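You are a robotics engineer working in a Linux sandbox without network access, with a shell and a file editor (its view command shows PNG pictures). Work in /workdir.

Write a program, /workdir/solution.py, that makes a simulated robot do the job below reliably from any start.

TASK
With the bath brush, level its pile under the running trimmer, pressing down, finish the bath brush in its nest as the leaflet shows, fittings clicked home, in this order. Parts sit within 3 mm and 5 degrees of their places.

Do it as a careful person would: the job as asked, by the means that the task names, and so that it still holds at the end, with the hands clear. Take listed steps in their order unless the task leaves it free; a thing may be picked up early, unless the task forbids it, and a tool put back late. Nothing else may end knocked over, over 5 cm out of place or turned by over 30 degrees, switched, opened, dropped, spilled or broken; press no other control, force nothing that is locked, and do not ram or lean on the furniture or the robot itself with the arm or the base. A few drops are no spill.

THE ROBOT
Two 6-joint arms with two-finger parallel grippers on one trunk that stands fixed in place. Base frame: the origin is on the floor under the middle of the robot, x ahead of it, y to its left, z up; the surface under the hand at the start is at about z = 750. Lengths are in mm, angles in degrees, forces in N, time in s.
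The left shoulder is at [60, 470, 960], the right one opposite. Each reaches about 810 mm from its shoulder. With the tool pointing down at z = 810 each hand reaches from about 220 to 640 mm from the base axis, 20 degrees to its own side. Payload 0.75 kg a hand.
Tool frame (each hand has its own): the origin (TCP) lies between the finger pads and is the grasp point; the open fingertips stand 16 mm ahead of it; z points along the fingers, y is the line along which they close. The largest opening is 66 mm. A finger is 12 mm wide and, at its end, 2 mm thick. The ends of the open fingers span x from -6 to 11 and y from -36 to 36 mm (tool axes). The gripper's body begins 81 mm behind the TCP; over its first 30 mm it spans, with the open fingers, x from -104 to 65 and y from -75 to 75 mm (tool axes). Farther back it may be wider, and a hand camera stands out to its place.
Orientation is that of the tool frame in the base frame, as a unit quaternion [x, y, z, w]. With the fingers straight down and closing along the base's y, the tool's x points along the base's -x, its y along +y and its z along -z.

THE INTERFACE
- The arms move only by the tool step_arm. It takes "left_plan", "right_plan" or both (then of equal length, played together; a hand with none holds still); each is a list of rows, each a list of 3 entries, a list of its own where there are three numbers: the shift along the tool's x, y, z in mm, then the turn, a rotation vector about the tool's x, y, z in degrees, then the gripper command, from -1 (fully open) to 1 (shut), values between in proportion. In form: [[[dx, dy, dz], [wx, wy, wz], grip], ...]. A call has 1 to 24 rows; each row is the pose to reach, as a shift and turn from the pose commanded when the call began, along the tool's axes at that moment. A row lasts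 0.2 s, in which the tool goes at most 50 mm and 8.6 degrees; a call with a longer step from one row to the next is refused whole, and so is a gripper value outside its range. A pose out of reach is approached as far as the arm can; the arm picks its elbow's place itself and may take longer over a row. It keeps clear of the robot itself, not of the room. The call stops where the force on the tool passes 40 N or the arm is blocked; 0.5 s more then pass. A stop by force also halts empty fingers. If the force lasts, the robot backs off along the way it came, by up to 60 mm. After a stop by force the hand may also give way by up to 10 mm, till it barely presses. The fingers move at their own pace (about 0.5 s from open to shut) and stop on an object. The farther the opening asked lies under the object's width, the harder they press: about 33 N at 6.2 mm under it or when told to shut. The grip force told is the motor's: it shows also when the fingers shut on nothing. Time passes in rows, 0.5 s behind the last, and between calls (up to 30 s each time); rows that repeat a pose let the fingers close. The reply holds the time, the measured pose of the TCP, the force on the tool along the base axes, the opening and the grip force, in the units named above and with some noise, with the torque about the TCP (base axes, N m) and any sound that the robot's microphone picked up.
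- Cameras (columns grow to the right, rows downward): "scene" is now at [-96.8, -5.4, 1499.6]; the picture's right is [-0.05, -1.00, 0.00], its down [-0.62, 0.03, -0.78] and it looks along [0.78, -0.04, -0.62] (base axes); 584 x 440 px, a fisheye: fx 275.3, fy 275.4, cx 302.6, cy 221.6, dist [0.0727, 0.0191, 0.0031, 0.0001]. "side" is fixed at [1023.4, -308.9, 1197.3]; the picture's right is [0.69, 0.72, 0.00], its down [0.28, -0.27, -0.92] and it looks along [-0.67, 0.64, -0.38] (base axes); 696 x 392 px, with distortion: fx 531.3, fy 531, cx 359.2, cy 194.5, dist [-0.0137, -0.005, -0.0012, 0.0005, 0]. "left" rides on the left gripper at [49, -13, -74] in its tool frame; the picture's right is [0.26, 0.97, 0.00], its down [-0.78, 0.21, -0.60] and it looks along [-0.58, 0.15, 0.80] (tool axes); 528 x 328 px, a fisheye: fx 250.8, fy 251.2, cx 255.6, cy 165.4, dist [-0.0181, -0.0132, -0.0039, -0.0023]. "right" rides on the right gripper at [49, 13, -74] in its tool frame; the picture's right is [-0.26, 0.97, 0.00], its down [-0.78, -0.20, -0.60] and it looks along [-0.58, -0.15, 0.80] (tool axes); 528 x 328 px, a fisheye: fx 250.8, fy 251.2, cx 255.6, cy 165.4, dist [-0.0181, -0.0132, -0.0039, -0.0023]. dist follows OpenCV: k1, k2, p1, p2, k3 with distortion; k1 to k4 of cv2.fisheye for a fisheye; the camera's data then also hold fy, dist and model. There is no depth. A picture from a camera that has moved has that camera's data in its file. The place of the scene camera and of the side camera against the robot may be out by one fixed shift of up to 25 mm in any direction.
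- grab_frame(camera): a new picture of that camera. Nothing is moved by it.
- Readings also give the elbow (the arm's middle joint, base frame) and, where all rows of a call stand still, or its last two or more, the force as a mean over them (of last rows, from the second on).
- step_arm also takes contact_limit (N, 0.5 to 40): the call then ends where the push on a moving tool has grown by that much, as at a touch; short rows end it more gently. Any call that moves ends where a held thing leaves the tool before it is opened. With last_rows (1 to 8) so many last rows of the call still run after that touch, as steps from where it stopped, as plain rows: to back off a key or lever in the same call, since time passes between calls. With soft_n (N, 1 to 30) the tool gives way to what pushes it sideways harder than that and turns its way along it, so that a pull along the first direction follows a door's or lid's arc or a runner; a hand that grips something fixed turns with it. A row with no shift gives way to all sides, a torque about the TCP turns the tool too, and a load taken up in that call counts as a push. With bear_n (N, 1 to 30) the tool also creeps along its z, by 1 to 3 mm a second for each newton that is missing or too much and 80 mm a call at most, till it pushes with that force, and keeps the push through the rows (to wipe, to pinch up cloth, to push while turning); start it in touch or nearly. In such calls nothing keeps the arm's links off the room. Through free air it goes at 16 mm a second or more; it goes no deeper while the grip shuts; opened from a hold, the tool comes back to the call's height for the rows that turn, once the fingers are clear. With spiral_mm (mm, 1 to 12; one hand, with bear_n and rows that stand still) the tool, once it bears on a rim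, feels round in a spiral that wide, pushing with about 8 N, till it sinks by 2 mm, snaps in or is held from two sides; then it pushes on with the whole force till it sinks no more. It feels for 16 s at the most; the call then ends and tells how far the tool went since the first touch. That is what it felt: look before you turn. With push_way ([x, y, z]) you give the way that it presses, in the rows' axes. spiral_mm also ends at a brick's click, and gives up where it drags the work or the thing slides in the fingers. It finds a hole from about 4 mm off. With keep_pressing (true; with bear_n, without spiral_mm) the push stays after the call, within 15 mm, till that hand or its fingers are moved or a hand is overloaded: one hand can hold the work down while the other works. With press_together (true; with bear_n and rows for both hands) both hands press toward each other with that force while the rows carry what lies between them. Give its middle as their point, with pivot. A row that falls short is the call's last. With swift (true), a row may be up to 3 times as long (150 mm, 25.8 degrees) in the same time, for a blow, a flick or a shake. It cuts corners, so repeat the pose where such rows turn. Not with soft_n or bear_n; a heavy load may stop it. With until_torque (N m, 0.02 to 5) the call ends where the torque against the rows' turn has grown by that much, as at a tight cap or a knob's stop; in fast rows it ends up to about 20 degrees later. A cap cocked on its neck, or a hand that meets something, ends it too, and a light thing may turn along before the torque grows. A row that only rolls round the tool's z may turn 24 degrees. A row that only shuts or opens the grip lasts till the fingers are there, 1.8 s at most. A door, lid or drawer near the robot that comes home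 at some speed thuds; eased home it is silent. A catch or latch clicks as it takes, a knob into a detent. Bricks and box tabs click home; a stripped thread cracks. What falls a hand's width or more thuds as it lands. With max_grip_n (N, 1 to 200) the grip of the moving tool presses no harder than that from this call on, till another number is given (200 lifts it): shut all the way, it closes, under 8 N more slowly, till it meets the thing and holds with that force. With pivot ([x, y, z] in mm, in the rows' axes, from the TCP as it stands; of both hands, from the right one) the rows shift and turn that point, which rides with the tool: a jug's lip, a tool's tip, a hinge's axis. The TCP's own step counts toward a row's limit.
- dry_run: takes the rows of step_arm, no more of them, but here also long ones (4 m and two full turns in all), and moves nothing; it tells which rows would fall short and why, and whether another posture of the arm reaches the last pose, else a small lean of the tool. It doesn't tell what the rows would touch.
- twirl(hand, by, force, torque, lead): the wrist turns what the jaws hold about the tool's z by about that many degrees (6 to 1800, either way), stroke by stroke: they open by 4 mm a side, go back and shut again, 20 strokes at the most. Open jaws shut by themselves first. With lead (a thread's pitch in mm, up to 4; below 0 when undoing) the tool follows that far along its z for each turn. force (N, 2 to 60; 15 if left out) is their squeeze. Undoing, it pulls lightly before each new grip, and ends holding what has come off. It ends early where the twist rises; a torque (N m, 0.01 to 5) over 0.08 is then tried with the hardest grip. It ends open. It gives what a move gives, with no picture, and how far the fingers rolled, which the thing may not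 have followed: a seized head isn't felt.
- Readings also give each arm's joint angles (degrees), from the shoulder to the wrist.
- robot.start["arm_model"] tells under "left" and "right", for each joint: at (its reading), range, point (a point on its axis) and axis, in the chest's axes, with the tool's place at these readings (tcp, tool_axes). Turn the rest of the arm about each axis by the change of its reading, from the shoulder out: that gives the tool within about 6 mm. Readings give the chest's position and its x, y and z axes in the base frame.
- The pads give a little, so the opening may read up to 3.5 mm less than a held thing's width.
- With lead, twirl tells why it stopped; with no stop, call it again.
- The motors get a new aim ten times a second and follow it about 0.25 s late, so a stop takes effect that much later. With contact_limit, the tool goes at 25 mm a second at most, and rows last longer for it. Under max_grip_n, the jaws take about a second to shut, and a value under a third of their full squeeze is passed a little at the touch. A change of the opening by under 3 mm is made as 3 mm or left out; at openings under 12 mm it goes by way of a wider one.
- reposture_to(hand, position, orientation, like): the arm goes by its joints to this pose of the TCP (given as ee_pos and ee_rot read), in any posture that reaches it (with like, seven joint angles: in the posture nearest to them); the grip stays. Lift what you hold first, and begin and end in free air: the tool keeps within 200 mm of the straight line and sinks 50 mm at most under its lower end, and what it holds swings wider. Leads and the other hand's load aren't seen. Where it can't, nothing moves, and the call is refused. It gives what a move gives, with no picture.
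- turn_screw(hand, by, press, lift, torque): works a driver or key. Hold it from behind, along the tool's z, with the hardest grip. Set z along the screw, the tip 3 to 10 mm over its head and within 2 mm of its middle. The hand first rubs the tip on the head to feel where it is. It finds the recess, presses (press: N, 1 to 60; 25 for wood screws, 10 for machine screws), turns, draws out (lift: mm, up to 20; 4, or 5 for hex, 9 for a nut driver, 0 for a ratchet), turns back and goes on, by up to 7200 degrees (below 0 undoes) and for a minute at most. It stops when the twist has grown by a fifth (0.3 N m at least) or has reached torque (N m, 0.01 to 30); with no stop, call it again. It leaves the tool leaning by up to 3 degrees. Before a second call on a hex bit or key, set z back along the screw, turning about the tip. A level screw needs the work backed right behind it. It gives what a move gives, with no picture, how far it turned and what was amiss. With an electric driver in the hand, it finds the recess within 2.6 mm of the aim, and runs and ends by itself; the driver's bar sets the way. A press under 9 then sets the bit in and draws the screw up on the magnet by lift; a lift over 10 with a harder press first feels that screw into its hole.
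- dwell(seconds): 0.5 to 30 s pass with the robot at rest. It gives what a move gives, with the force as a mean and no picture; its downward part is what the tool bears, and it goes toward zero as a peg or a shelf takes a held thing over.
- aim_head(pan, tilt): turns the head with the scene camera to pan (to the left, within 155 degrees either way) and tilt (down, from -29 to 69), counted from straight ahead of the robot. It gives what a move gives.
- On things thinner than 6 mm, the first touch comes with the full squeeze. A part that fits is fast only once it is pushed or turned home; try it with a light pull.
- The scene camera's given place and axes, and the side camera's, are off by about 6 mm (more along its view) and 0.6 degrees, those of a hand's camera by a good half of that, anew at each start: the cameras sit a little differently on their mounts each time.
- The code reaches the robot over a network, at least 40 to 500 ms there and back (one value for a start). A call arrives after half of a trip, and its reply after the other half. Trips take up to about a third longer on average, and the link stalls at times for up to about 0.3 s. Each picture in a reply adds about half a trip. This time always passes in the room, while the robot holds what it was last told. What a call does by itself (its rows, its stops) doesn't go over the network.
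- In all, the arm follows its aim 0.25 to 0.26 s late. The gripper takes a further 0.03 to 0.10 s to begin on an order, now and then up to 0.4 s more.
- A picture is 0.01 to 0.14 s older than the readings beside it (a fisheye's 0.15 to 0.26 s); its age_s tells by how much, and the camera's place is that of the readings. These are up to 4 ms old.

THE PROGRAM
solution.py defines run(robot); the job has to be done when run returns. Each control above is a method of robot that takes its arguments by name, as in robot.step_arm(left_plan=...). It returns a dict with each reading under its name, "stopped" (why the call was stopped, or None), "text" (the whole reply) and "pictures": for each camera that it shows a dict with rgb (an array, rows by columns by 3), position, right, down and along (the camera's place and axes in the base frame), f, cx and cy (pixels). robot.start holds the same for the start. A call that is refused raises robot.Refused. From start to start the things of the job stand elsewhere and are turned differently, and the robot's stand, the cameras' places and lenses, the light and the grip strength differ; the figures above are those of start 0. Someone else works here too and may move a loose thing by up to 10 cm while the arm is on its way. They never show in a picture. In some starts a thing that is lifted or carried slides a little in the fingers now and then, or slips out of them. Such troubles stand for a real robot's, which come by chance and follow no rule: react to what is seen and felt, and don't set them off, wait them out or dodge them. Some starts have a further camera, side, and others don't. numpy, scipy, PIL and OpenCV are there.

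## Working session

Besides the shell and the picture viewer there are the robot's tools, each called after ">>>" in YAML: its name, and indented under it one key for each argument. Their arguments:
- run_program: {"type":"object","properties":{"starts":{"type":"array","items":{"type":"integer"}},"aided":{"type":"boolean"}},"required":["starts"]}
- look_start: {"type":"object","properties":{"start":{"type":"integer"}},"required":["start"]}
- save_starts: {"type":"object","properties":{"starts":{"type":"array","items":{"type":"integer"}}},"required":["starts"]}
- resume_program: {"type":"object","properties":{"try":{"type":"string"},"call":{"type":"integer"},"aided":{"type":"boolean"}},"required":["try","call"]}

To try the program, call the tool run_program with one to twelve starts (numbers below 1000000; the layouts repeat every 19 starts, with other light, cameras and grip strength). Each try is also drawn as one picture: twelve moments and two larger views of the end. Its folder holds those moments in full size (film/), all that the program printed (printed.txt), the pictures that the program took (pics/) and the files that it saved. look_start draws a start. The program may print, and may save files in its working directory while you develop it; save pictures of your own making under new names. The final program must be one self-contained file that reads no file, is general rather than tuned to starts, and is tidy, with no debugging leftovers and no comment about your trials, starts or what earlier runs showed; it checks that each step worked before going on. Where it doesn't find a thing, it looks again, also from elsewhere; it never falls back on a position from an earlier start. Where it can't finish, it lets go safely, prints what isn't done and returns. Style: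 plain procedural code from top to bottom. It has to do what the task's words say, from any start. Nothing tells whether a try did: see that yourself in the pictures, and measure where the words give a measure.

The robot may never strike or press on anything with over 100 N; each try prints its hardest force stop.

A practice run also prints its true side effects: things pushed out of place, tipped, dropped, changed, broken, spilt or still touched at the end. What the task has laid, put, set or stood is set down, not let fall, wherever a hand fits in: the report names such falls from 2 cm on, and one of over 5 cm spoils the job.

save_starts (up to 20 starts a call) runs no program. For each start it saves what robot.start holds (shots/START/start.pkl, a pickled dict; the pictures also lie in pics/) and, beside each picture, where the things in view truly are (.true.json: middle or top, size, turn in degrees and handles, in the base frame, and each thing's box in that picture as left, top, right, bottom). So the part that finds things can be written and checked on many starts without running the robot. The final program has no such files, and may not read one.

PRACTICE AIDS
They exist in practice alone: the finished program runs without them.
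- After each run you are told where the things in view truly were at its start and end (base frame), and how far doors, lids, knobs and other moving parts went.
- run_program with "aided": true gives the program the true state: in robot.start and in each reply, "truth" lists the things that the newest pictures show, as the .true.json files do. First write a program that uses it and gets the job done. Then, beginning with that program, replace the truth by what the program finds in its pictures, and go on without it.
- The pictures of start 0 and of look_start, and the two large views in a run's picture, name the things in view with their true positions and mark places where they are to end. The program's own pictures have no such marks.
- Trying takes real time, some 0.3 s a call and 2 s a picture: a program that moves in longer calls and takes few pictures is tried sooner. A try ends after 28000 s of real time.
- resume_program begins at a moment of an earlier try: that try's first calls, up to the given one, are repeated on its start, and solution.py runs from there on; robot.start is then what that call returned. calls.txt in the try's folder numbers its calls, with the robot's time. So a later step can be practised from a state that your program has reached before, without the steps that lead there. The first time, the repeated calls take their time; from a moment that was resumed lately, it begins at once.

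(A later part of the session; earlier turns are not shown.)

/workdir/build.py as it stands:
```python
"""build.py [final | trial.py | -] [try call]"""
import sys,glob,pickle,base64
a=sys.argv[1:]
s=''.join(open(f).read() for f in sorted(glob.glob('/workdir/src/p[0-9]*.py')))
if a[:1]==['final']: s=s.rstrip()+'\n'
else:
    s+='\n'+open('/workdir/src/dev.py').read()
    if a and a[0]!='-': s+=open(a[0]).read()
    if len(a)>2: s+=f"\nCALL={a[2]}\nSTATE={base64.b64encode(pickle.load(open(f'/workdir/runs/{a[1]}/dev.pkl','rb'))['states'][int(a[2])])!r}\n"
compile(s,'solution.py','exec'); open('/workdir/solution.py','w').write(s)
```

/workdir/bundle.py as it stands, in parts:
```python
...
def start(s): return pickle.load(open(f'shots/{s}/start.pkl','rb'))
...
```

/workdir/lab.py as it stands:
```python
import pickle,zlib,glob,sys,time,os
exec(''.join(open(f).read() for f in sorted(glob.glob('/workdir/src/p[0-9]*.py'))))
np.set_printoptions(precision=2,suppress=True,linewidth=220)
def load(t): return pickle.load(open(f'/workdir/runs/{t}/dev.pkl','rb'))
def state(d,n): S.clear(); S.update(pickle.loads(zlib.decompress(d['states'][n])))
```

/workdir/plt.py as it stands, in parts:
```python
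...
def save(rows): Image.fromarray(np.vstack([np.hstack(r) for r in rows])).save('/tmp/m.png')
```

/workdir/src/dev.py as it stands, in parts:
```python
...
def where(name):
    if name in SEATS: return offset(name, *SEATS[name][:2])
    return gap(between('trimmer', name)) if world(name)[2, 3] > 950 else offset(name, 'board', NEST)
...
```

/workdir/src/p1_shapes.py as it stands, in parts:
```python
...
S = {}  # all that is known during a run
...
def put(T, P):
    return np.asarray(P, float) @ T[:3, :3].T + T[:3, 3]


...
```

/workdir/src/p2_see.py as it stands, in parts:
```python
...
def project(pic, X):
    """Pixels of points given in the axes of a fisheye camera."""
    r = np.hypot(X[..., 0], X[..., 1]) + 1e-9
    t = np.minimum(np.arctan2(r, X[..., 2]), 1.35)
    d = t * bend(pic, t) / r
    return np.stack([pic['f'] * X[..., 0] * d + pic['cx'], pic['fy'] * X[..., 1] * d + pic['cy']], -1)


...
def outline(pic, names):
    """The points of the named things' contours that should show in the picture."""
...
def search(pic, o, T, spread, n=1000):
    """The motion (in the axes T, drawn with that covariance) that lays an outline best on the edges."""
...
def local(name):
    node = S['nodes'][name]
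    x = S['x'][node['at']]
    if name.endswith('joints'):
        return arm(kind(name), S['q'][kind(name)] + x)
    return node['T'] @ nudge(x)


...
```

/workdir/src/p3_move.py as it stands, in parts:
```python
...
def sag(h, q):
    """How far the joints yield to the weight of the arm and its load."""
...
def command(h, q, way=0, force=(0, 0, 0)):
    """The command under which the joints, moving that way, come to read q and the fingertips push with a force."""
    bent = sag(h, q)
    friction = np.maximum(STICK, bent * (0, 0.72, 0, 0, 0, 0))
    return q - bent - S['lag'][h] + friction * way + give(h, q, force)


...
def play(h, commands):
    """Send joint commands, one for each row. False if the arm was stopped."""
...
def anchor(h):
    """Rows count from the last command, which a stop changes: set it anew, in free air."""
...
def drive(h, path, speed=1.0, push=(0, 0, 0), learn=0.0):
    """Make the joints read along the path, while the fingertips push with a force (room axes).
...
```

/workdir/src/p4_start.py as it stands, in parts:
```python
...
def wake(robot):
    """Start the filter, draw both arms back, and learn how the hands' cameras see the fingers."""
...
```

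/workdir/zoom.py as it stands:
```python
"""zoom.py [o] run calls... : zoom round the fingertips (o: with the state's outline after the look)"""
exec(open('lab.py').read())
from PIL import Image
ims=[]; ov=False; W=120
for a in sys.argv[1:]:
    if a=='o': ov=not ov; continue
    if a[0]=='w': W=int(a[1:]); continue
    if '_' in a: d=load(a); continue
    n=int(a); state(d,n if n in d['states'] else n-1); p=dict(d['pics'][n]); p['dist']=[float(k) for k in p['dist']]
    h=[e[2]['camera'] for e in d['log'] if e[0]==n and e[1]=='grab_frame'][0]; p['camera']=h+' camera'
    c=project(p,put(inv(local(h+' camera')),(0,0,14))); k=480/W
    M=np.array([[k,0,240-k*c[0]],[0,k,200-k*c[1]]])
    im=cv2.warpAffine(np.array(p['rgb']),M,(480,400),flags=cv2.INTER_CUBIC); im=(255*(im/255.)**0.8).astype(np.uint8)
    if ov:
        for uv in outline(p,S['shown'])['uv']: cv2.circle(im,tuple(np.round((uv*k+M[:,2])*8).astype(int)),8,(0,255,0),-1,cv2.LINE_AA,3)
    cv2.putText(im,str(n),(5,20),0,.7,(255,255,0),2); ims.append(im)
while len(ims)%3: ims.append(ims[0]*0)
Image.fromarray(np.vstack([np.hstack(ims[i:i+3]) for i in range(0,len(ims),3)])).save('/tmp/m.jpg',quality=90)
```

```bash
cd /workdir && grep -v "^ *$" runs/040*/printed.txt | cut -c1-170
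```

```text
[3 4s] drive l [352 207 820] miss [ 0.   0.2 -0.7] F [ 2 -1  3] w 66.1 q [ 42  18 112   0  45   3]
same
   0   -1   -1   -1    0    1    0   -3
   3    3    4    3    0    0   -1    2
   2    0   -3   -3    3    1   -1    1
   5    5    5    5    0    0    0    0
   4    6    7    8   -4   -2    0   -5
  -3   -4   -4   -4    0    1    0   -3
tiny
  -3   -2   -3   -3   -2   -2   -1   -1
   2    2    3    2    0    0   -1   -1
   1   -1   -2   -3    1    1    3    3
   0    0    0    0   -5   -5   -5   -5
  -5   -3   -2   -1  -13  -13  -14  -14
  -3   -3   -5   -6   -3   -4   -4   -5
pitch
  -3   -3   -2   -4   -3   -5   -3   -3   -1   -1   -1   -2    1   -1   -1    0   -1   -4   -4   -6   -7   -8   -3   -4
   0    0   -1   -1   -4   -4   -7   -7   -5   -7   -7   -7   -7   -7   -5   -4   -3   -6   -8   -4   -3   -4   -5   -2
   1    1    2    0    4   -3    1    5    0    2   -2    3    3   -4   -4   -5   -7    0    3   -1    0    1    3   -4
   0    0    0    5    5    8    1    1   -6   -6   -6    7    3    5   12   12   13   20   20   25   24   25   12   18
 -22  -42  -62   -8  -28   -6  -11  -33    3   24   47   -3    6    6    8   29    9  -28  -48  -58  -18  -38  -55    0
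  -3   -3   -2   -7   -6   -9   -3   -3    3    3    3    7   13   10    2    3    1   -6   -6  -11   -8  -10    3   -1
roll5
  -5   -5   -2   -2   -2   -3    1   -3   -1   -1
  -6   -2   -4   -5   -6   -6   -3   -7   -4   -8
   1   -6    1    0   -2   -4   -3    1   -5   -3
 -14  -15    3   11  -24  -18    2    4   24   31
 -18    6  -24    9    0   -1  -21    1  -13   21
   5   11   32  -39   86  -31   25  -46    8  -77
elbow
  -1    1   -3    1   -4   -5   -4    0   -1   -3   -4    6   -3   -1   -7   -2    1    0    1    2    4    4    0    0   -3    0    0   -1   -1    0
  -9   -5   -6   -6  -11   -6   -7   -8   -5   -6   -6   -6   -9  -13   -8  -10   -7   -8   -5   -9   -7   -7   -7   -6   -9   -6  -11   -4   -5   -4
 -19  -33  -41  -43  -22  -44  -42  -42  -26   -5   13   16   34   36   40   37   36   54   36   17   -4  -24  -31  -43  -46  -45  -28  -38  -55  -51
   1   -4    5   -1    3   10    5   -8   -4    1    8    2   12   12   22   18  -15   -7  -12  -10  -17  -17   -5  -14   -7  -16  -16   -9   -9  -11
 -18  -14   -3   -4  -28   14  -15   -4    6   16    2   34   -2   19  -10    5   -6  -18    5  -17   -2   -2  -20   13  -14    3  -29    0   -2    1
  23   28   18   26   18    3    7   20   16   11    5   18   13   16    4   11   11    5   10    9   15   15    4   10    3   11   11    5    5    7
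```

```bash
cd /workdir && cat > x10.py <<'E'
def see_fingers(h): anchor(h)
def trial(robot):
    mode=int(abs(robot.start['truth'][0]['centre'][0]))
    wake(robot); h='left'
    q0=np.array([62,0,108,0,60,3.]); drive(h,[q0]); a=command(h,S['q'][h]); play(h,[a]*3)
    def show(tag,f,N=12):
        out=[]
        for k in range(N):
            s=(-1)**k; c=a+s*np.array([0,0,0,1,1,1.]); f(c); out.append(S['q'][h]-c-sag(h,c))
        out=np.array(out); print(tag,'lag',((out[1::2].mean(0)-out[::2].mean(0))*50).round(),'sd',(100*np.sqrt((out[1::2].var(0,ddof=1)+out[::2].var(0,ddof=1))/2)).round())
        for r in out.T[3:]: print(' '.join('%4d'%round(100*v) for v in r))
    def zero(c):
        play(h,[c]*2); q=S['q'][h]; play(h,[c]*2); print('   zero call moved',(100*(S['q'][h]-q)).round())
    y=[t for t in robot.start['truth'] if t['name']=='work board'][0]['centre'][1]
    if y>162: show('one row',lambda c: play(h,[c])); show('7 rows',lambda c: play(h,[c]*7))
    elif y>150: show('ramp',lambda c: play(h,np.linspace(S['aim'][h],c,17)[1:]))
    else: show('zero',zero,10); show('tiny',lambda c:(play(h,[c-.02]*2),play(h,[c]*2)),10)
E
python build.py x10.py
```

```text
(no output)
```

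>>> run_program:
  starts: [209,208,203]
  aided: true

```text
start 209: the program ran to its end; ended at 40 s after 28 calls; force stops 0; side effects: none; picture: runs/041_start209/film.png
truly, at the start (base frame, mm): bath brush middle [465.0, 252.0, 789.0], turned -89.0 degrees; work board middle [414.0, 163.0, 762.0], turned -89.0 degrees; wooden grip middle [362.0, 18.0, 771.0], turned -89.0 degrees; brass rivet middle [431.0, 69.0, 780.0], turned -89.0 degrees; brass rivet middle [432.0, 19.0, 780.0], turned -89.0 degrees; brass rivet middle [432.0, -31.0, 780.0], turned -89.0 degrees; red thumb pad middle [486.0, 70.0, 776.0], turned -89.0 degrees; steel eyelet middle [487.0, 20.0, 777.0], turned -89.0 degrees; white hanging loop middle [487.0, -31.0, 784.0], turned -89.0 degrees; rough brush middle [646.0, 331.0, 911.0], turned 60.0 degrees; rough brush middle [644.0, 330.0, 865.0], turned 10.0 degrees; rough brush middle [642.0, 329.0, 819.0], turned -40.0 degrees; rough brush middle [598.0, 205.0, 773.0], turned 0.0 degrees; trimmed brush middle [636.0, 516.0, 869.0], turned 21.0 degrees; clamp screw middle [772.0, 363.0, 1052.0], turned to 180.0 degrees (shut 0.0, open 180.0); rough brush middle [639.0, 328.0, 773.0], turned -90.0 degrees
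truly, at the end (base frame, mm): bath brush middle [465.0, 252.0, 789.0], turned -89.0 degrees; work board middle [414.0, 163.0, 762.0], turned -89.0 degrees; wooden grip middle [362.0, 18.0, 771.0], turned -89.0 degrees; brass rivet middle [431.0, 69.0, 780.0], turned -89.0 degrees; brass rivet middle [432.0, 19.0, 780.0], turned -89.0 degrees; brass rivet middle [432.0, -31.0, 780.0], turned -89.0 degrees; red thumb pad middle [486.0, 70.0, 776.0], turned -89.0 degrees; steel eyelet middle [487.0, 20.0, 777.0], turned -89.0 degrees; white hanging loop middle [487.0, -31.0, 784.0], turned -89.0 degrees; fibre wad middle [583.0, 38.0, 754.0]; fibre wad middle [593.0, 87.0, 754.0]; rough brush middle [598.0, 205.0, 773.0], turned 0.0 degrees; matted fibre clump middle [630.0, 67.0, 761.0], turned -90.0 degrees
truly, parts that move: clamp screw turns from 0 (shut) to 180 (open) degrees: 180 at the start, 180 to 180 on the way, 180 at the end

start 208: the program ran to its end; ended at 52 s after 16 calls; force stops 0; side effects: none; picture: runs/041_start208/film.png
truly, at the start (base frame, mm): bath brush middle [451.0, 247.0, 789.0], turned -90.0 degrees; work board middle [399.0, 159.0, 762.0], turned -90.0 degrees; wooden grip middle [344.0, 14.0, 771.0], turned -90.0 degrees; brass rivet middle [414.0, 64.0, 780.0], turned -90.0 degrees; brass rivet middle [414.0, 14.0, 780.0], turned -90.0 degrees; brass rivet middle [414.0, -36.0, 780.0], turned -90.0 degrees; red thumb pad middle [469.0, 63.0, 776.0], turned -90.0 degrees; steel eyelet middle [469.0, 13.0, 777.0], turned -90.0 degrees; white hanging loop middle [469.0, -37.0, 784.0], turned -90.0 degrees; rough brush middle [646.0, 281.0, 911.0], turned 60.0 degrees; rough brush middle [644.0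, 280.0, 865.0], turned 10.0 degrees; rough brush middle [642.0, 279.0, 819.0], turned -40.0 degrees; rough brush middle [599.0, 150.0, 773.0], turned 2.0 degrees; rough brush middle [639.0, 278.0, 773.0], turned -90.0 degrees; trimmed brush middle [636.0, 466.0, 869.0], turned 21.0 degrees; trimmed brush middle [635.0, 465.0, 835.0], turned -16.0 degrees
truly, at the end (base frame, mm): bath brush middle [451.0, 247.0, 789.0], turned -90.0 degrees; work board middle [399.0, 159.0, 762.0], turned -90.0 degrees; wooden grip middle [344.0, 14.0, 771.0], turned -90.0 degrees; brass rivet middle [414.0, 64.0, 780.0], turned -90.0 degrees; brass rivet middle [414.0, 14.0, 780.0], turned -90.0 degrees; brass rivet middle [414.0, -36.0, 780.0], turned -90.0 degrees; red thumb pad middle [469.0, 63.0, 776.0], turned -90.0 degrees; steel eyelet middle [469.0, 13.0, 777.0], turned -90.0 degrees; white hanging loop middle [469.0, -37.0, 784.0], turned -90.0 degrees; rough brush middle [599.0, 150.0, 773.0], turned 2.0 degrees; fibre wad middle [593.0, 37.0, 754.0]; fibre wad middle [583.0, -12.0, 754.0]; rough brush middle [646.0, 281.0, 911.0], turned 60.0 degrees; rough brush middle [644.0, 280.0, 865.0], turned 10.0 degrees

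start 203: the program ran to its end; ended at 44 s after 44 calls; force stops 0; side effects: none; picture: runs/041_start203/film.png
truly, at the start (base frame, mm): bath brush middle [368.0, 226.0, 789.0], turned -91.0 degrees; work board middle [315.0, 139.0, 762.0], turned -91.0 degrees; wooden grip middle [257.0, -5.0, 771.0], turned -91.0 degrees; brass rivet middle [328.0, 44.0, 780.0], turned -91.0 degrees; brass rivet middle [327.0, -6.0, 780.0], turned -91.0 degrees; brass rivet middle [326.0, -56.0, 780.0], turned -91.0 degrees; red thumb pad middle [383.0, 43.0, 776.0], turned -91.0 degrees; steel eyelet middle [382.0, -7.0, 777.0], turned -91.0 degrees; white hanging loop middle [381.0, -58.0, 784.0], turned -91.0 degrees; rough brush middle [546.0, 281.0, 911.0], turned 60.0 degrees; rough brush middle [544.0, 280.0, 865.0], turned 10.0 degrees; rough brush middle [542.0, 279.0, 819.0], turned -40.0 degrees; fibre wad middle [483.0, -12.0, 754.0]; fibre wad middle [493.0, 37.0, 754.0]; trimmed brush middle [537.0, 466.0, 869.0], turned 21.0 degrees; rough brush middle [539.0, 278.0, 773.0], turned -90.0 degrees
truly, at the end (base frame, mm): bath brush middle [368.0, 226.0, 789.0], turned -91.0 degrees; work board middle [315.0, 139.0, 762.0], turned -91.0 degrees; wooden grip middle [257.0, -5.0, 771.0], turned -91.0 degrees; brass rivet middle [328.0, 44.0, 780.0], turned -91.0 degrees; brass rivet middle [327.0, -6.0, 780.0], turned -91.0 degrees; brass rivet middle [326.0, -56.0, 780.0], turned -91.0 degrees; red thumb pad middle [383.0, 43.0, 776.0], turned -91.0 degrees; steel eyelet middle [382.0, -7.0, 777.0], turned -91.0 degrees; white hanging loop middle [381.0, -58.0, 784.0], turned -91.0 degrees; fibre wad middle [483.0, -12.0,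 754.0]; fibre wad middle [493.0, 37.0, 754.0]; matted fibre clump middle [531.0, -39.0, 757.0], turned -90.0 degrees; matted fibre clump middle [530.0, 17.0, 761.0], turned -90.0 degrees; fibre wad middle [543.0, -86.0, 756.0]; matted fibre clump middle [551.0, 9.0, 763.0], turned -90.0 degrees; matted fibre clump middle [567.0, -60.0, 759.0], turned -90.0 degrees
```

```bash
cd /workdir && grep -hv "^ *$" runs/041*/printed.txt | cut -c1-170
```

```text
[3 4s] drive l [242 131 955] miss [ 1.2  0.9 -2.6] F [0 0 2] w 66.0 q [ 62   0 108   0  60   3]
   zero call moved [-0.  0. -1.  1.  1. -1.]
   zero call moved [  2.  -1.   0. -14. -18.   7.]
   zero call moved [  1.   0.   3.  38. -12.   1.]
   zero call moved [-1.  1. -1.  0.  0. -1.]
   zero call moved [  5.   2.  -3. -12.   6.   9.]
   zero call moved [ 3.  1. -3. -7. -8. 15.]
   zero call moved [0. 0. 0. 0. 0. 0.]
   zero call moved [ -1.  -2.   4.  -4. -52.  -9.]
   zero call moved [ 0.  0. -1. -1.  1.  1.]
   zero call moved [  1.   1.  -3.   0.   1. -14.]
zero lag [-1. -1.  1.  6. 12. 36.] sd [ 2.  1.  4. 11. 17. 21.]
   7    6    0  -12  -12   11   -6   13  -22   11
 -31   15  -17   13  -10    5   -3  -25  -24   31
 -52   42  -29   42  -12   35  -68   -4  -34   48
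tiny lag [-1.  0. -0. 19.  3. 22.] sd [ 3.  3.  4. 21. 11. 24.]
 -58   12  -13   -2  -24  -17  -52   32   -5   17
  -3    5  -28  -13  -23  -10    8   -3  -12   -4
  -1   25  -26   27  -17   64   22   11  -53   22
[3 4s] drive l [242 132 955] miss [ 1.4  1.4 -2.2] F [ 5 -6  1] w 66.0 q [ 62   0 108   0  60   3]
ramp lag [-1. -1.  1. 18. 10. 27.] sd [ 4.  2.  5. 18. 13. 26.]
  -8   32    3    5   21   23  -13   28    8   45  -27   61
 -47    6  -27  -20   -6   -5  -32    5  -24  -21  -12    3
 -38    8  -18   71  -66   30  -40   30    1   14  -31  -18
[3 4s] drive l [240 130 956] miss [-0.3 -0.4 -1.7] F [ 1 -1  4] w 66.1 q [ 62   0 108   0  60   3]
one row lag [ 0. -1.  1. 19. 18. 33.] sd [ 4.  3.  6. 14. 11. 20.]
 -27   11   -4   41    6   37  -17   20  -14    5  -26   29
 -21   23    0   12  -34   12  -17    8  -34   15  -14   30
 -41   55  -41   -8  -69   13  -48    4  -22   43  -38   33
7 rows lag [-1.  0. -0. 17. 11. 11.] sd [ 3.  5.  6. 21. 18. 22.]
  10  -15   14   17   -2   30  -21   40  -35   35  -23   46
  -1    7   10   32  -26   12  -13    8  -33   -6  -37  -17
 -56   15  -49   -1    8   10    9   19    5    2   -2   -3
```

```bash
cd /workdir && cat > fr4.py <<'E'
import pickle; from plt import *
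np.set_printoptions(precision=2,suppress=True,linewidth=200)
R=pickle.load(open('/tmp/rows.pkl','rb')); A=lambda k:np.array([r[k] for r in R])
q0,q,got,aim,sag,lag,J=map(A,('q0','q','got','aim','sag','lag','J')); dq=q-q0; mv=got-q0
key=np.unique([r['t']+r['h'] for r in R],return_inverse=True)[1]
tan=J[:,:,0]/np.linalg.norm(J[:,:,0],axis=1)[:,None]; rad=np.cross(tan,[0,0,1])*np.where(A('h')=='left',-1,1)[:,None]
e=(J*(got-q)[:,None]).sum(2); et=(e*tan).sum(1); er=(e*rad).sum(1); sm=abs(dq).max(1)<8
for nm,m,v in (('tan, waist moves',abs(dq[:,0])>.25,et),('tan, waist little',(abs(dq[:,0])<.25)&(abs(dq[:,0])>.05),et),('tan, still',abs(dq[:,0])<.05,et),('rad both move',(abs(dq[:,1])>.3)&(abs(dq[:,2])>.5),er),('rad not',(abs(dq[:,2])<.5),er)): print(nm,(m&sm).sum(),np.sqrt((v[m&sm]**2).mean()).round(2))
r=aim+sag-got
for j in range(6):
    m=(abs(dq[:,j])>(.3 if j==0 else .6))
    X=np.c_[np.ones(len(q)),np.sign(dq[:,j]),sag[:,j],abs(sag[:,j])*np.sign(dq[:,j])]
    c=np.linalg.lstsq(X[m&sm][:,:2],r[m&sm,j],rcond=None)[0]; c2=np.linalg.lstsq(X[m&~sm][:,:2],r[m&~sm,j],rcond=None)[0]; c3=np.linalg.lstsq(X[m],r[m,j],rcond=1e-3)[0]
    print(j,'small',c,'sd',(r[m&sm,j]-X[m&sm][:,:2]@c).std().round(2),'large',c2,'with sag',c3,(r[m,j]-X[m]@c3).std().round(2),'per arm',np.array([np.linalg.lstsq(X[m&(key==k)][:,:2],r[m&(key==k),j],rcond=None)[0][1] for k in range(key.max()+1) if (m&(key==k)).sum()>15]))
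m=(abs(dq[:,[1,2,4]])>.6).all(1); res=[]
for j in (1,2,4):
    X=np.c_[np.ones(len(q)),np.sign(dq[:,j]),sag[:,j],abs(sag[:,j])*np.sign(dq[:,j])][m]; res.append(r[m,j]-X@np.linalg.lstsq(X,r[m,j],rcond=1e-3)[0])
res=np.array(res); print(np.corrcoef(res)); E=(J[m][:,:,[1,2,4]]*res.T[:,None]).sum(2); print('radial, z rms with ideal model',(E*rad[m]).sum(1).std(),E[:,2].std(),m.sum())
E
python fr4.py
```

```text
tan, waist moves 130 0.64
tan, waist little 398 0.63
tan, still 330 0.7
rad both move 315 1.06
rad not 464 1.14
0 small [-0.05  0.34] sd 0.16 large [-0.03  0.23] with sag [-0.05  0.29 -0.    0.  ] 0.2 per arm [0.26 0.3  0.32 0.2  0.31 0.3 ]
1 small [-0.08  0.75] sd 0.21 large [0.15 0.6 ] with sag [-0.06  0.14  0.    0.52] 0.27 per arm [0.8  0.64 0.77 0.82 0.66 0.87 0.69 0.78 0.65 0.63]
2 small [-0.    0.48] sd 0.29 large [-0.02  0.47] with sag [-0.14  0.38  0.28  0.2 ] 0.3 per arm [0.52 0.46 0.43 0.46 0.51 0.58 0.43 0.4  0.45 0.46]
3 small [0.02 0.16] sd 0.35 large [-0.01  0.05] with sag [0.03 0.09 0.51 0.21] 0.28 per arm [0.11 0.22 0.15 0.14 0.16 0.13]
4 small [0.01 0.12] sd 0.25 large [0.04 0.1 ] with sag [-0.01  0.09  0.24  0.22] 0.25 per arm [0.19 0.11 0.14 0.09 0.11 0.14 0.13 0.03 0.09 0.1 ]
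5 small [-0.06  0.36] sd 0.38 large [0.02 0.29] with sag [-0.04  0.37 -2.17 -6.12] 0.36 per arm [0.35 0.33 0.16 0.4  0.41 0.28 0.36 0.42 0.27]
[[ 1.   -0.43  0.39]
 [-0.43  1.   -0.81]
 [ 0.39 -0.81  1.  ]]
radial, z rms with ideal model 1.1431814649760603 2.1682111040904775 275
```

```bash
cd /workdir && cat >> fr4.py <<'E'
mad=lambda v:round(1.48*np.median(abs(v-np.median(v))),2)
print('mad',[mad(x) for x in res],mad((E*rad[m]).sum(1)),mad(E[:,2]),'actual',mad(er[m]),mad(er[sm&~m]),mad(et[sm]))
n=A('n'); F=np.maximum([.32,.5,.47,.16,.12,.33],sag*(0,.65,0,0,0,0)); rr=r-F*np.sign(dq)
save([[sc(n[abs(dq[:,j])>.4],rr[abs(dq[:,j])>.4,j],(0,420),(-1.2,1.2),key[abs(dq[:,j])>.4],f'res {j} vs call',W=520,gx=50,gy=.2) for j in js] for js in ((0,1,2),(3,4,5))])
E
python fr4.py | tail -1
```

```text
mad [np.float64(0.18), np.float64(0.24), np.float64(0.23)] 0.76 0.88 actual 0.99 0.96 0.66
```

View /tmp/m.png

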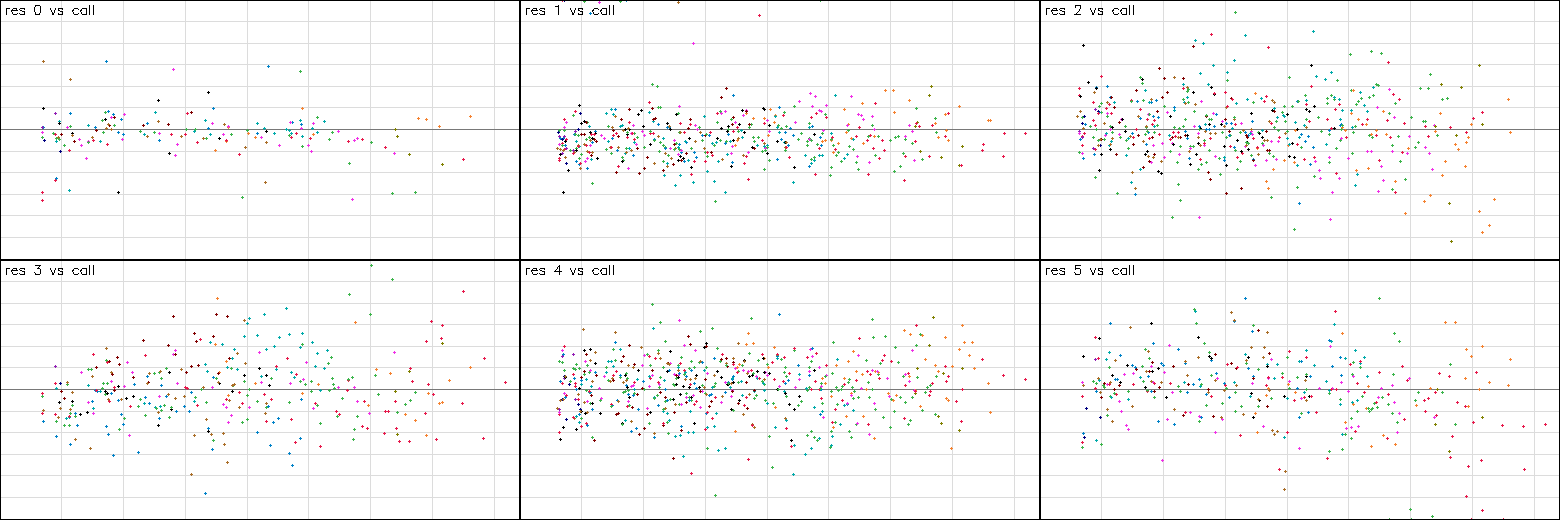

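```bash
cd /workdir; python zoom.py o w140 039_start204 104 106 169 039_start202 176 204 206 039_start208 308 310 039_start205 194
```

```text
Traceback (most recent call last):
  File "/workdir/zoom.py", line 9, in <module>
    n=int(a); state(d,n if n in d['states'] else n-1); p=dict(d['pics'][n]); p['dist']=[float(k) for k in p['dist']]
                                                              ~~~~~~~~~^^^
KeyError: 176
```

View /tmp/m.jpg

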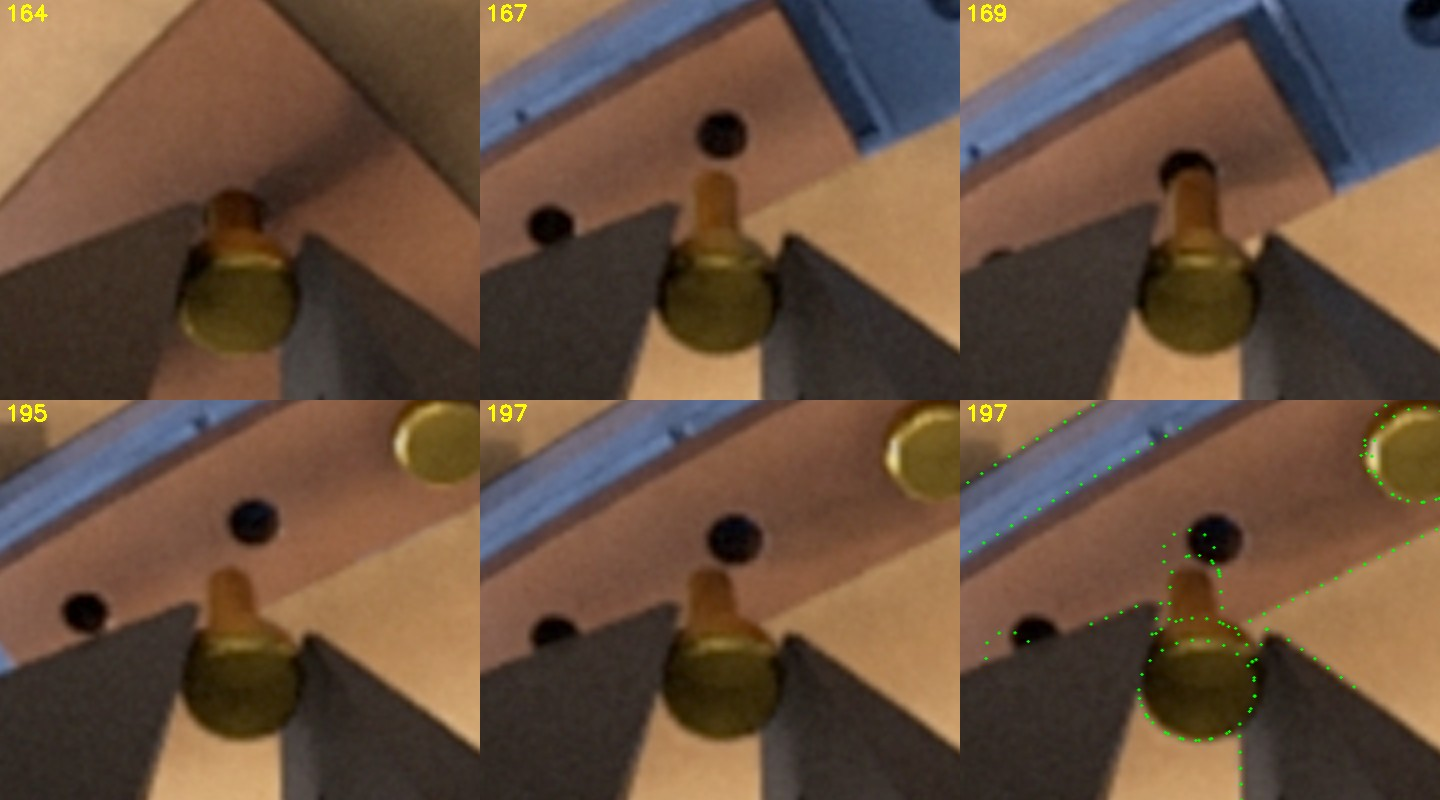

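```bash
cd /workdir && sed -i 's/    n=int(a); state/    n=max(k for k in d["pics"] if k<=int(a)); state/' zoom.py && python zoom.py o w140 039_start204 104 106 169 039_start202 176 204 206 039_start208 308 310 039_start205 194
```

```text
(no output)
```

View /tmp/m.jpg

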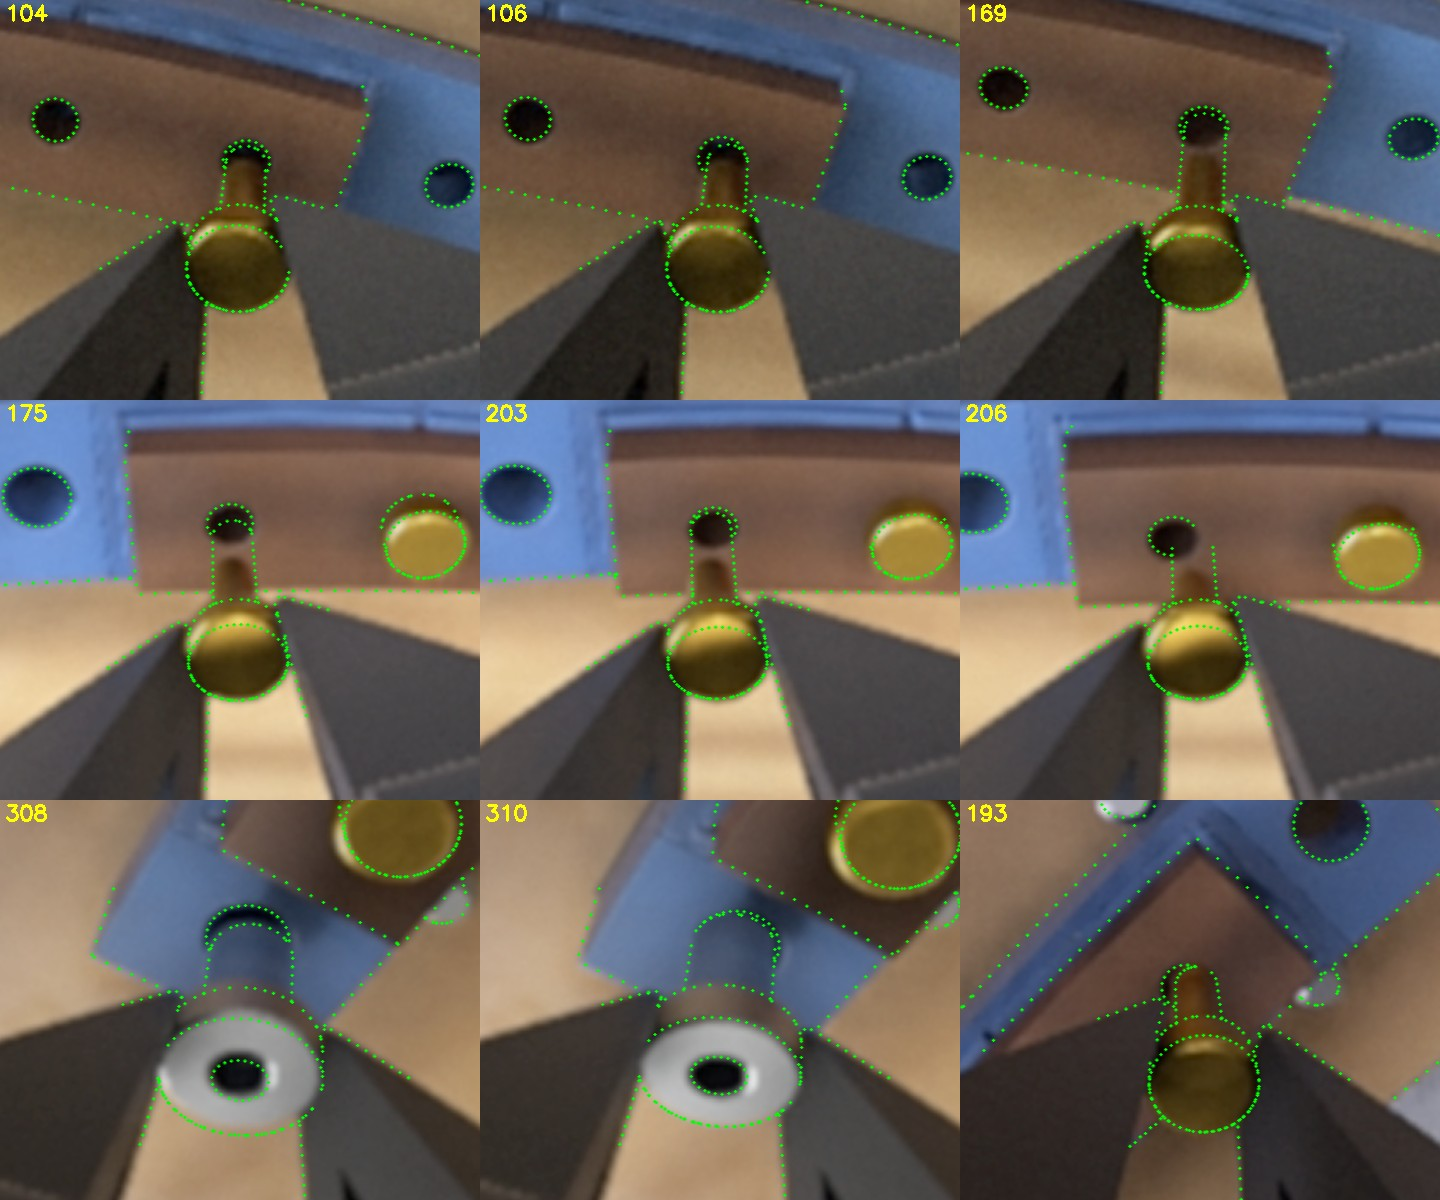

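```bash
cd /workdir && cat >> lab.py <<'E'
import re
from PIL import Image
def getpic(d,n):
    h=[e[2]['camera'] for e in d['log'] if e[0]==n and e[1]=='grab_frame'][0]
    p=dict(d['pics'][n],camera=h+' camera'); p['dist']=[float(k) for k in p['dist']]; p['smooth']=cv2.GaussianBlur(np.float32(p['rgb']),(0,0),.7); return h,p
def crop(p,h,W=64,H=84,k=2.5,ov=None,tag='',at=(0,0,8),img=None):
    c=project(p,put(inv(local(h+' camera')),at)); w,hh=int(W*k),int(H*k)
    M=np.array([[k,0,w/2-k*c[0]],[0,k,hh/2-k*c[1]]])
    im=cv2.warpAffine(np.array(p['rgb'] if img is None else img),M,(w,hh),flags=cv2.INTER_CUBIC); im=(255*(im/255.)**0.8).astype(np.uint8)
    if ov:
        for uv in outline(p,ov)['uv'][::2]: cv2.circle(im,tuple(np.round((uv*k+M[:,2])*8).astype(int)),3,(0,255,0),-1,cv2.LINE_AA,3)
    cv2.putText(im,tag,(3,12),0,.4,(255,255,255),1); return im
def sheet(ims,n):
    while len(ims)%n: ims.append(ims[0]*0)
    Image.fromarray(np.vstack([np.hstack(ims[i:i+n]) for i in range(0,len(ims),n)])).save('/tmp/m.jpg',quality=90)
def lines(t,pat): return [(int(l[1:].split()[0]),l) for l in open(f'/workdir/runs/{t}/printed.txt') if re.search(pat,l)]
def runs(p): return [os.path.basename(os.path.dirname(f)) for f in sorted(glob.glob(f'/workdir/runs/{p}*/dev.pkl'))]
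E
cat > t2.py <<'E'
exec(open('lab.py').read())
ims=[];oth=[]
for t in runs('039'):
    d=load(t)
    for n,l in lines(t,'> carry (rivet [13]|pad|eyelet|loop)'):
        for m in (n-2,n):
            m=max(k for k in d['pics'] if k<=m); state(d,m); h,p=getpic(d,m); (ims if 'rivet' in l else oth).append(crop(p,h,tag=f'{t[-3:]} {m}',k=2.3))
sheet(ims[:28]+oth,10)
E
python t2.py
```

```text
(no output)
```

View /tmp/m.jpg

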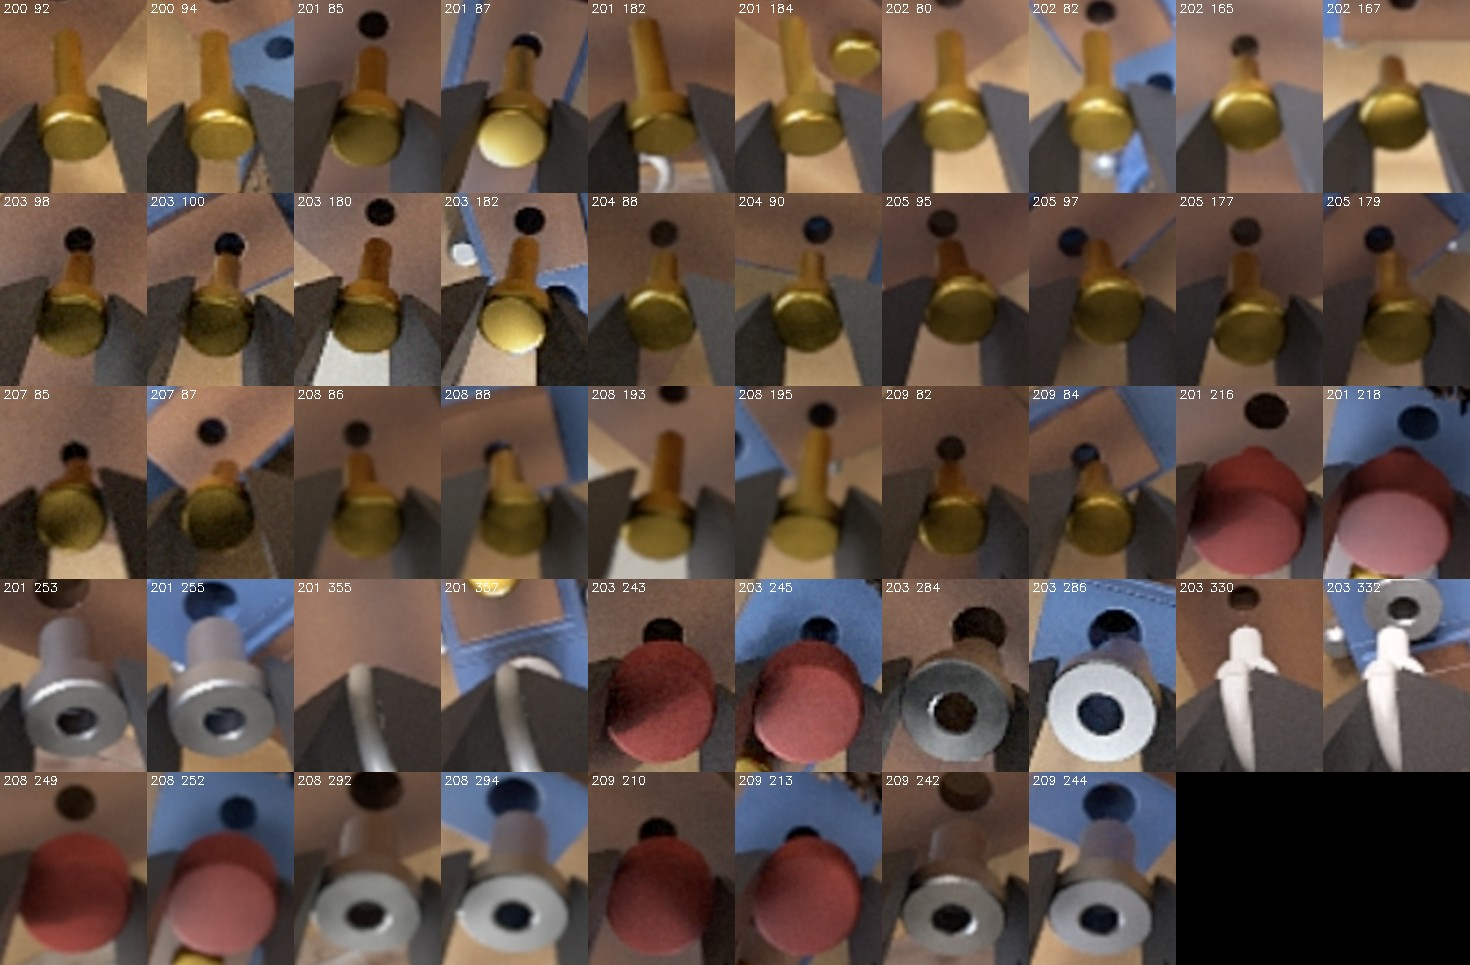

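```bash
cd /workdir && cat > t2.py <<'E'
exec(open('lab.py').read())
ims=[]
for t in ('039_start201','039_start208','039_start209','039_start203'):
    d=load(t)
    for n,l in lines(t,'> sink eyelet')[:7]:
        print(t[-3:],re.sub(r'\s+',' ',l)[:150])
        for m in (n,n+1):
            m=max(k for k in d['pics'] if k<=m); state(d,m); h,p=getpic(d,m); ims.append(crop(p,h,tag=f'{t[-3:]} {m}',k=2.3,at=(0,0,10)))
sheet(ims,10)
E
python t2.py
```

```text
201 [261 363s] > sink eyelet in by 1.5 [-3.7 1.7 15.8 0.6 1. 0.2] [2 4 5] TRUE [347 85 795] yaw -77.0 tilt 9 est-true [-4.3 2.6 -1.5] 
201 [275 379s] > sink eyelet in by 0.9 [-2.5 1.3 16.4 0.5 0.7 0.5] [ 0 -2 9] TRUE [347 85 795] yaw -77.0 tilt 4 est-true [-4.7 1.4 -0.9] 
201 [285 391s] > sink eyelet in by 0.7 [-2.6 0.2 16.6 0.3 0.5 0.4] [-1 -3 8] TRUE [346 86 795] yaw -77.0 tilt 1 est-true [-4.8 0.5 -0.8] 
201 [300 406s] > sink eyelet in by 0.4 [-2.5 0.3 16.9 0.2 0.5 0. ] [-1 -2 3] TRUE [346 85 795] yaw -78.0 tilt 1 est-true [-4.6 1.6 -0.5] 
201 [313 419s] > sink eyelet in by 0.4 [-2.3 -0.1 16.9 -0. 0.2 0.3] [ -5 -10 3] TRUE [346 86 795] yaw -77.0 tilt 1 est-true [-5. 0.5 -0.5] 
201 [333 440s] > sink eyelet in by 13.6 [-1.6 1.3 3.7 0.3 0.6 -0.1] [3 3 6] TRUE [348 85 782] yaw -77.0 tilt 1 est-true [-5.6 0.9 -0.6] 
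208 [309 345s] > sink eyelet in by -1.8 [ 2.1 0.7 19.1 0.4 -0.6 0.3] [ 0 0 11] TRUE [344 143 795] yaw -119.0 tilt 4 est-true [ 4.2 -2.8 1.9] 
208 [318 354s] > sink eyelet in by 0.2 [ 0.7 -0.7 17.1 -0.2 -0.2 0.1] [-1 -1 7] TRUE [342 143 795] yaw -119.0 tilt 1 est-true [ 4.9 -1.5 -0.1] 
208 [329 363s] > sink eyelet in by 0.3 [ 0.8 -0.3 17. -0.1 -0.3 -0.1] [-3 1 9] TRUE [343 144 795] yaw -119.0 tilt 1 est-true [ 4.4 -2.6 -0.3] 
208 [342 374s] > sink eyelet in by 0.2 [ 0.3 0.8 17.1 0.3 -0.2 0.3] [ 0 2 10] TRUE [344 144 795] yaw -118.0 tilt 1 est-true [ 4.4 -2.1 -0.2] 
208 [355 386s] > sink eyelet in by 0.4 [ 0.4 0.8 16.9 0.5 -0. 0.1] [ 2 1 10] TRUE [343 144 795] yaw -118.0 tilt 1 est-true [ 5.4 -2.2 -0.4] 
208 [372 403s] > sink eyelet in by 0.3 [ 0.2 -0.3 17. 0.3 0.6 -0.1] [-5 6 7] TRUE [342 144 795] yaw -118.0 tilt 0 est-true [ 5.4 -2.1 -0.3] 
208 [389 421s] > sink eyelet in by 0.5 [-1.8 -1.3 16.8 0.3 0.9 -0.1] [1 1 9] TRUE [342 145 795] yaw -118.0 tilt 0 est-true [ 4.3 -1.1 -0.4] 
209 [250 292s] > sink eyelet in by 1.5 [ 2.8 1.4 15.8 0.3 -0.8 0.1] [-2 1 10] TRUE [359 146 795] yaw -119.0 tilt 2 est-true [ 2.6 0.6 -1.4] 
209 [264 304s] > sink eyelet in by 1.7 [ 2.5 1.5 15.6 0.6 -0.5 0. ] [ 0 -1 9] TRUE [359 147 795] yaw -118.0 tilt 3 est-true [ 2.6 0.1 -1.6] 
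209 [280 319s] > sink eyelet in by 1.1 [ 2.5 1.7 16.2 0.3 -0.6 0.2] [-2 0 11] TRUE [359 147 795] yaw -118.0 tilt 1 est-true [ 2.8 0.3 -1.1] 
209 [298 337s] > sink eyelet in by 1.1 [ 2.1 1.3 16.2 0.5 -0.2 0.2] [ 0 2 11] TRUE [359 148 795] yaw -118.0 tilt 4 est-true [ 2.4 -0.3 -1. ] 
209 [316 360s] > sink eyelet in by 1.8 [ 1.5 -0.4 15.5 0.9 0.9 -0.2] [-1 0 12] TRUE [357 147 795] yaw -119.0 tilt 4 est-true [ 2.7 1.1 -1.6] 
209 [334 382s] > sink eyelet in by 1.9 [ 0.6 -0.2 15.4 0.8 1. -0.3] [-1 -1 12] TRUE [357 147 795] yaw -121.0 tilt 4 est-true [ 2.9 2. -1.7] 
203 [303 309s] > sink eyelet in by 6.1 [ 3.2 2.4 11.2 0.5 -0.9 0.2] [ 1 0 12] TRUE [259 124 795] yaw -39.0 tilt 11 est-true [ 1.7 -5.3 -4.9] 
```

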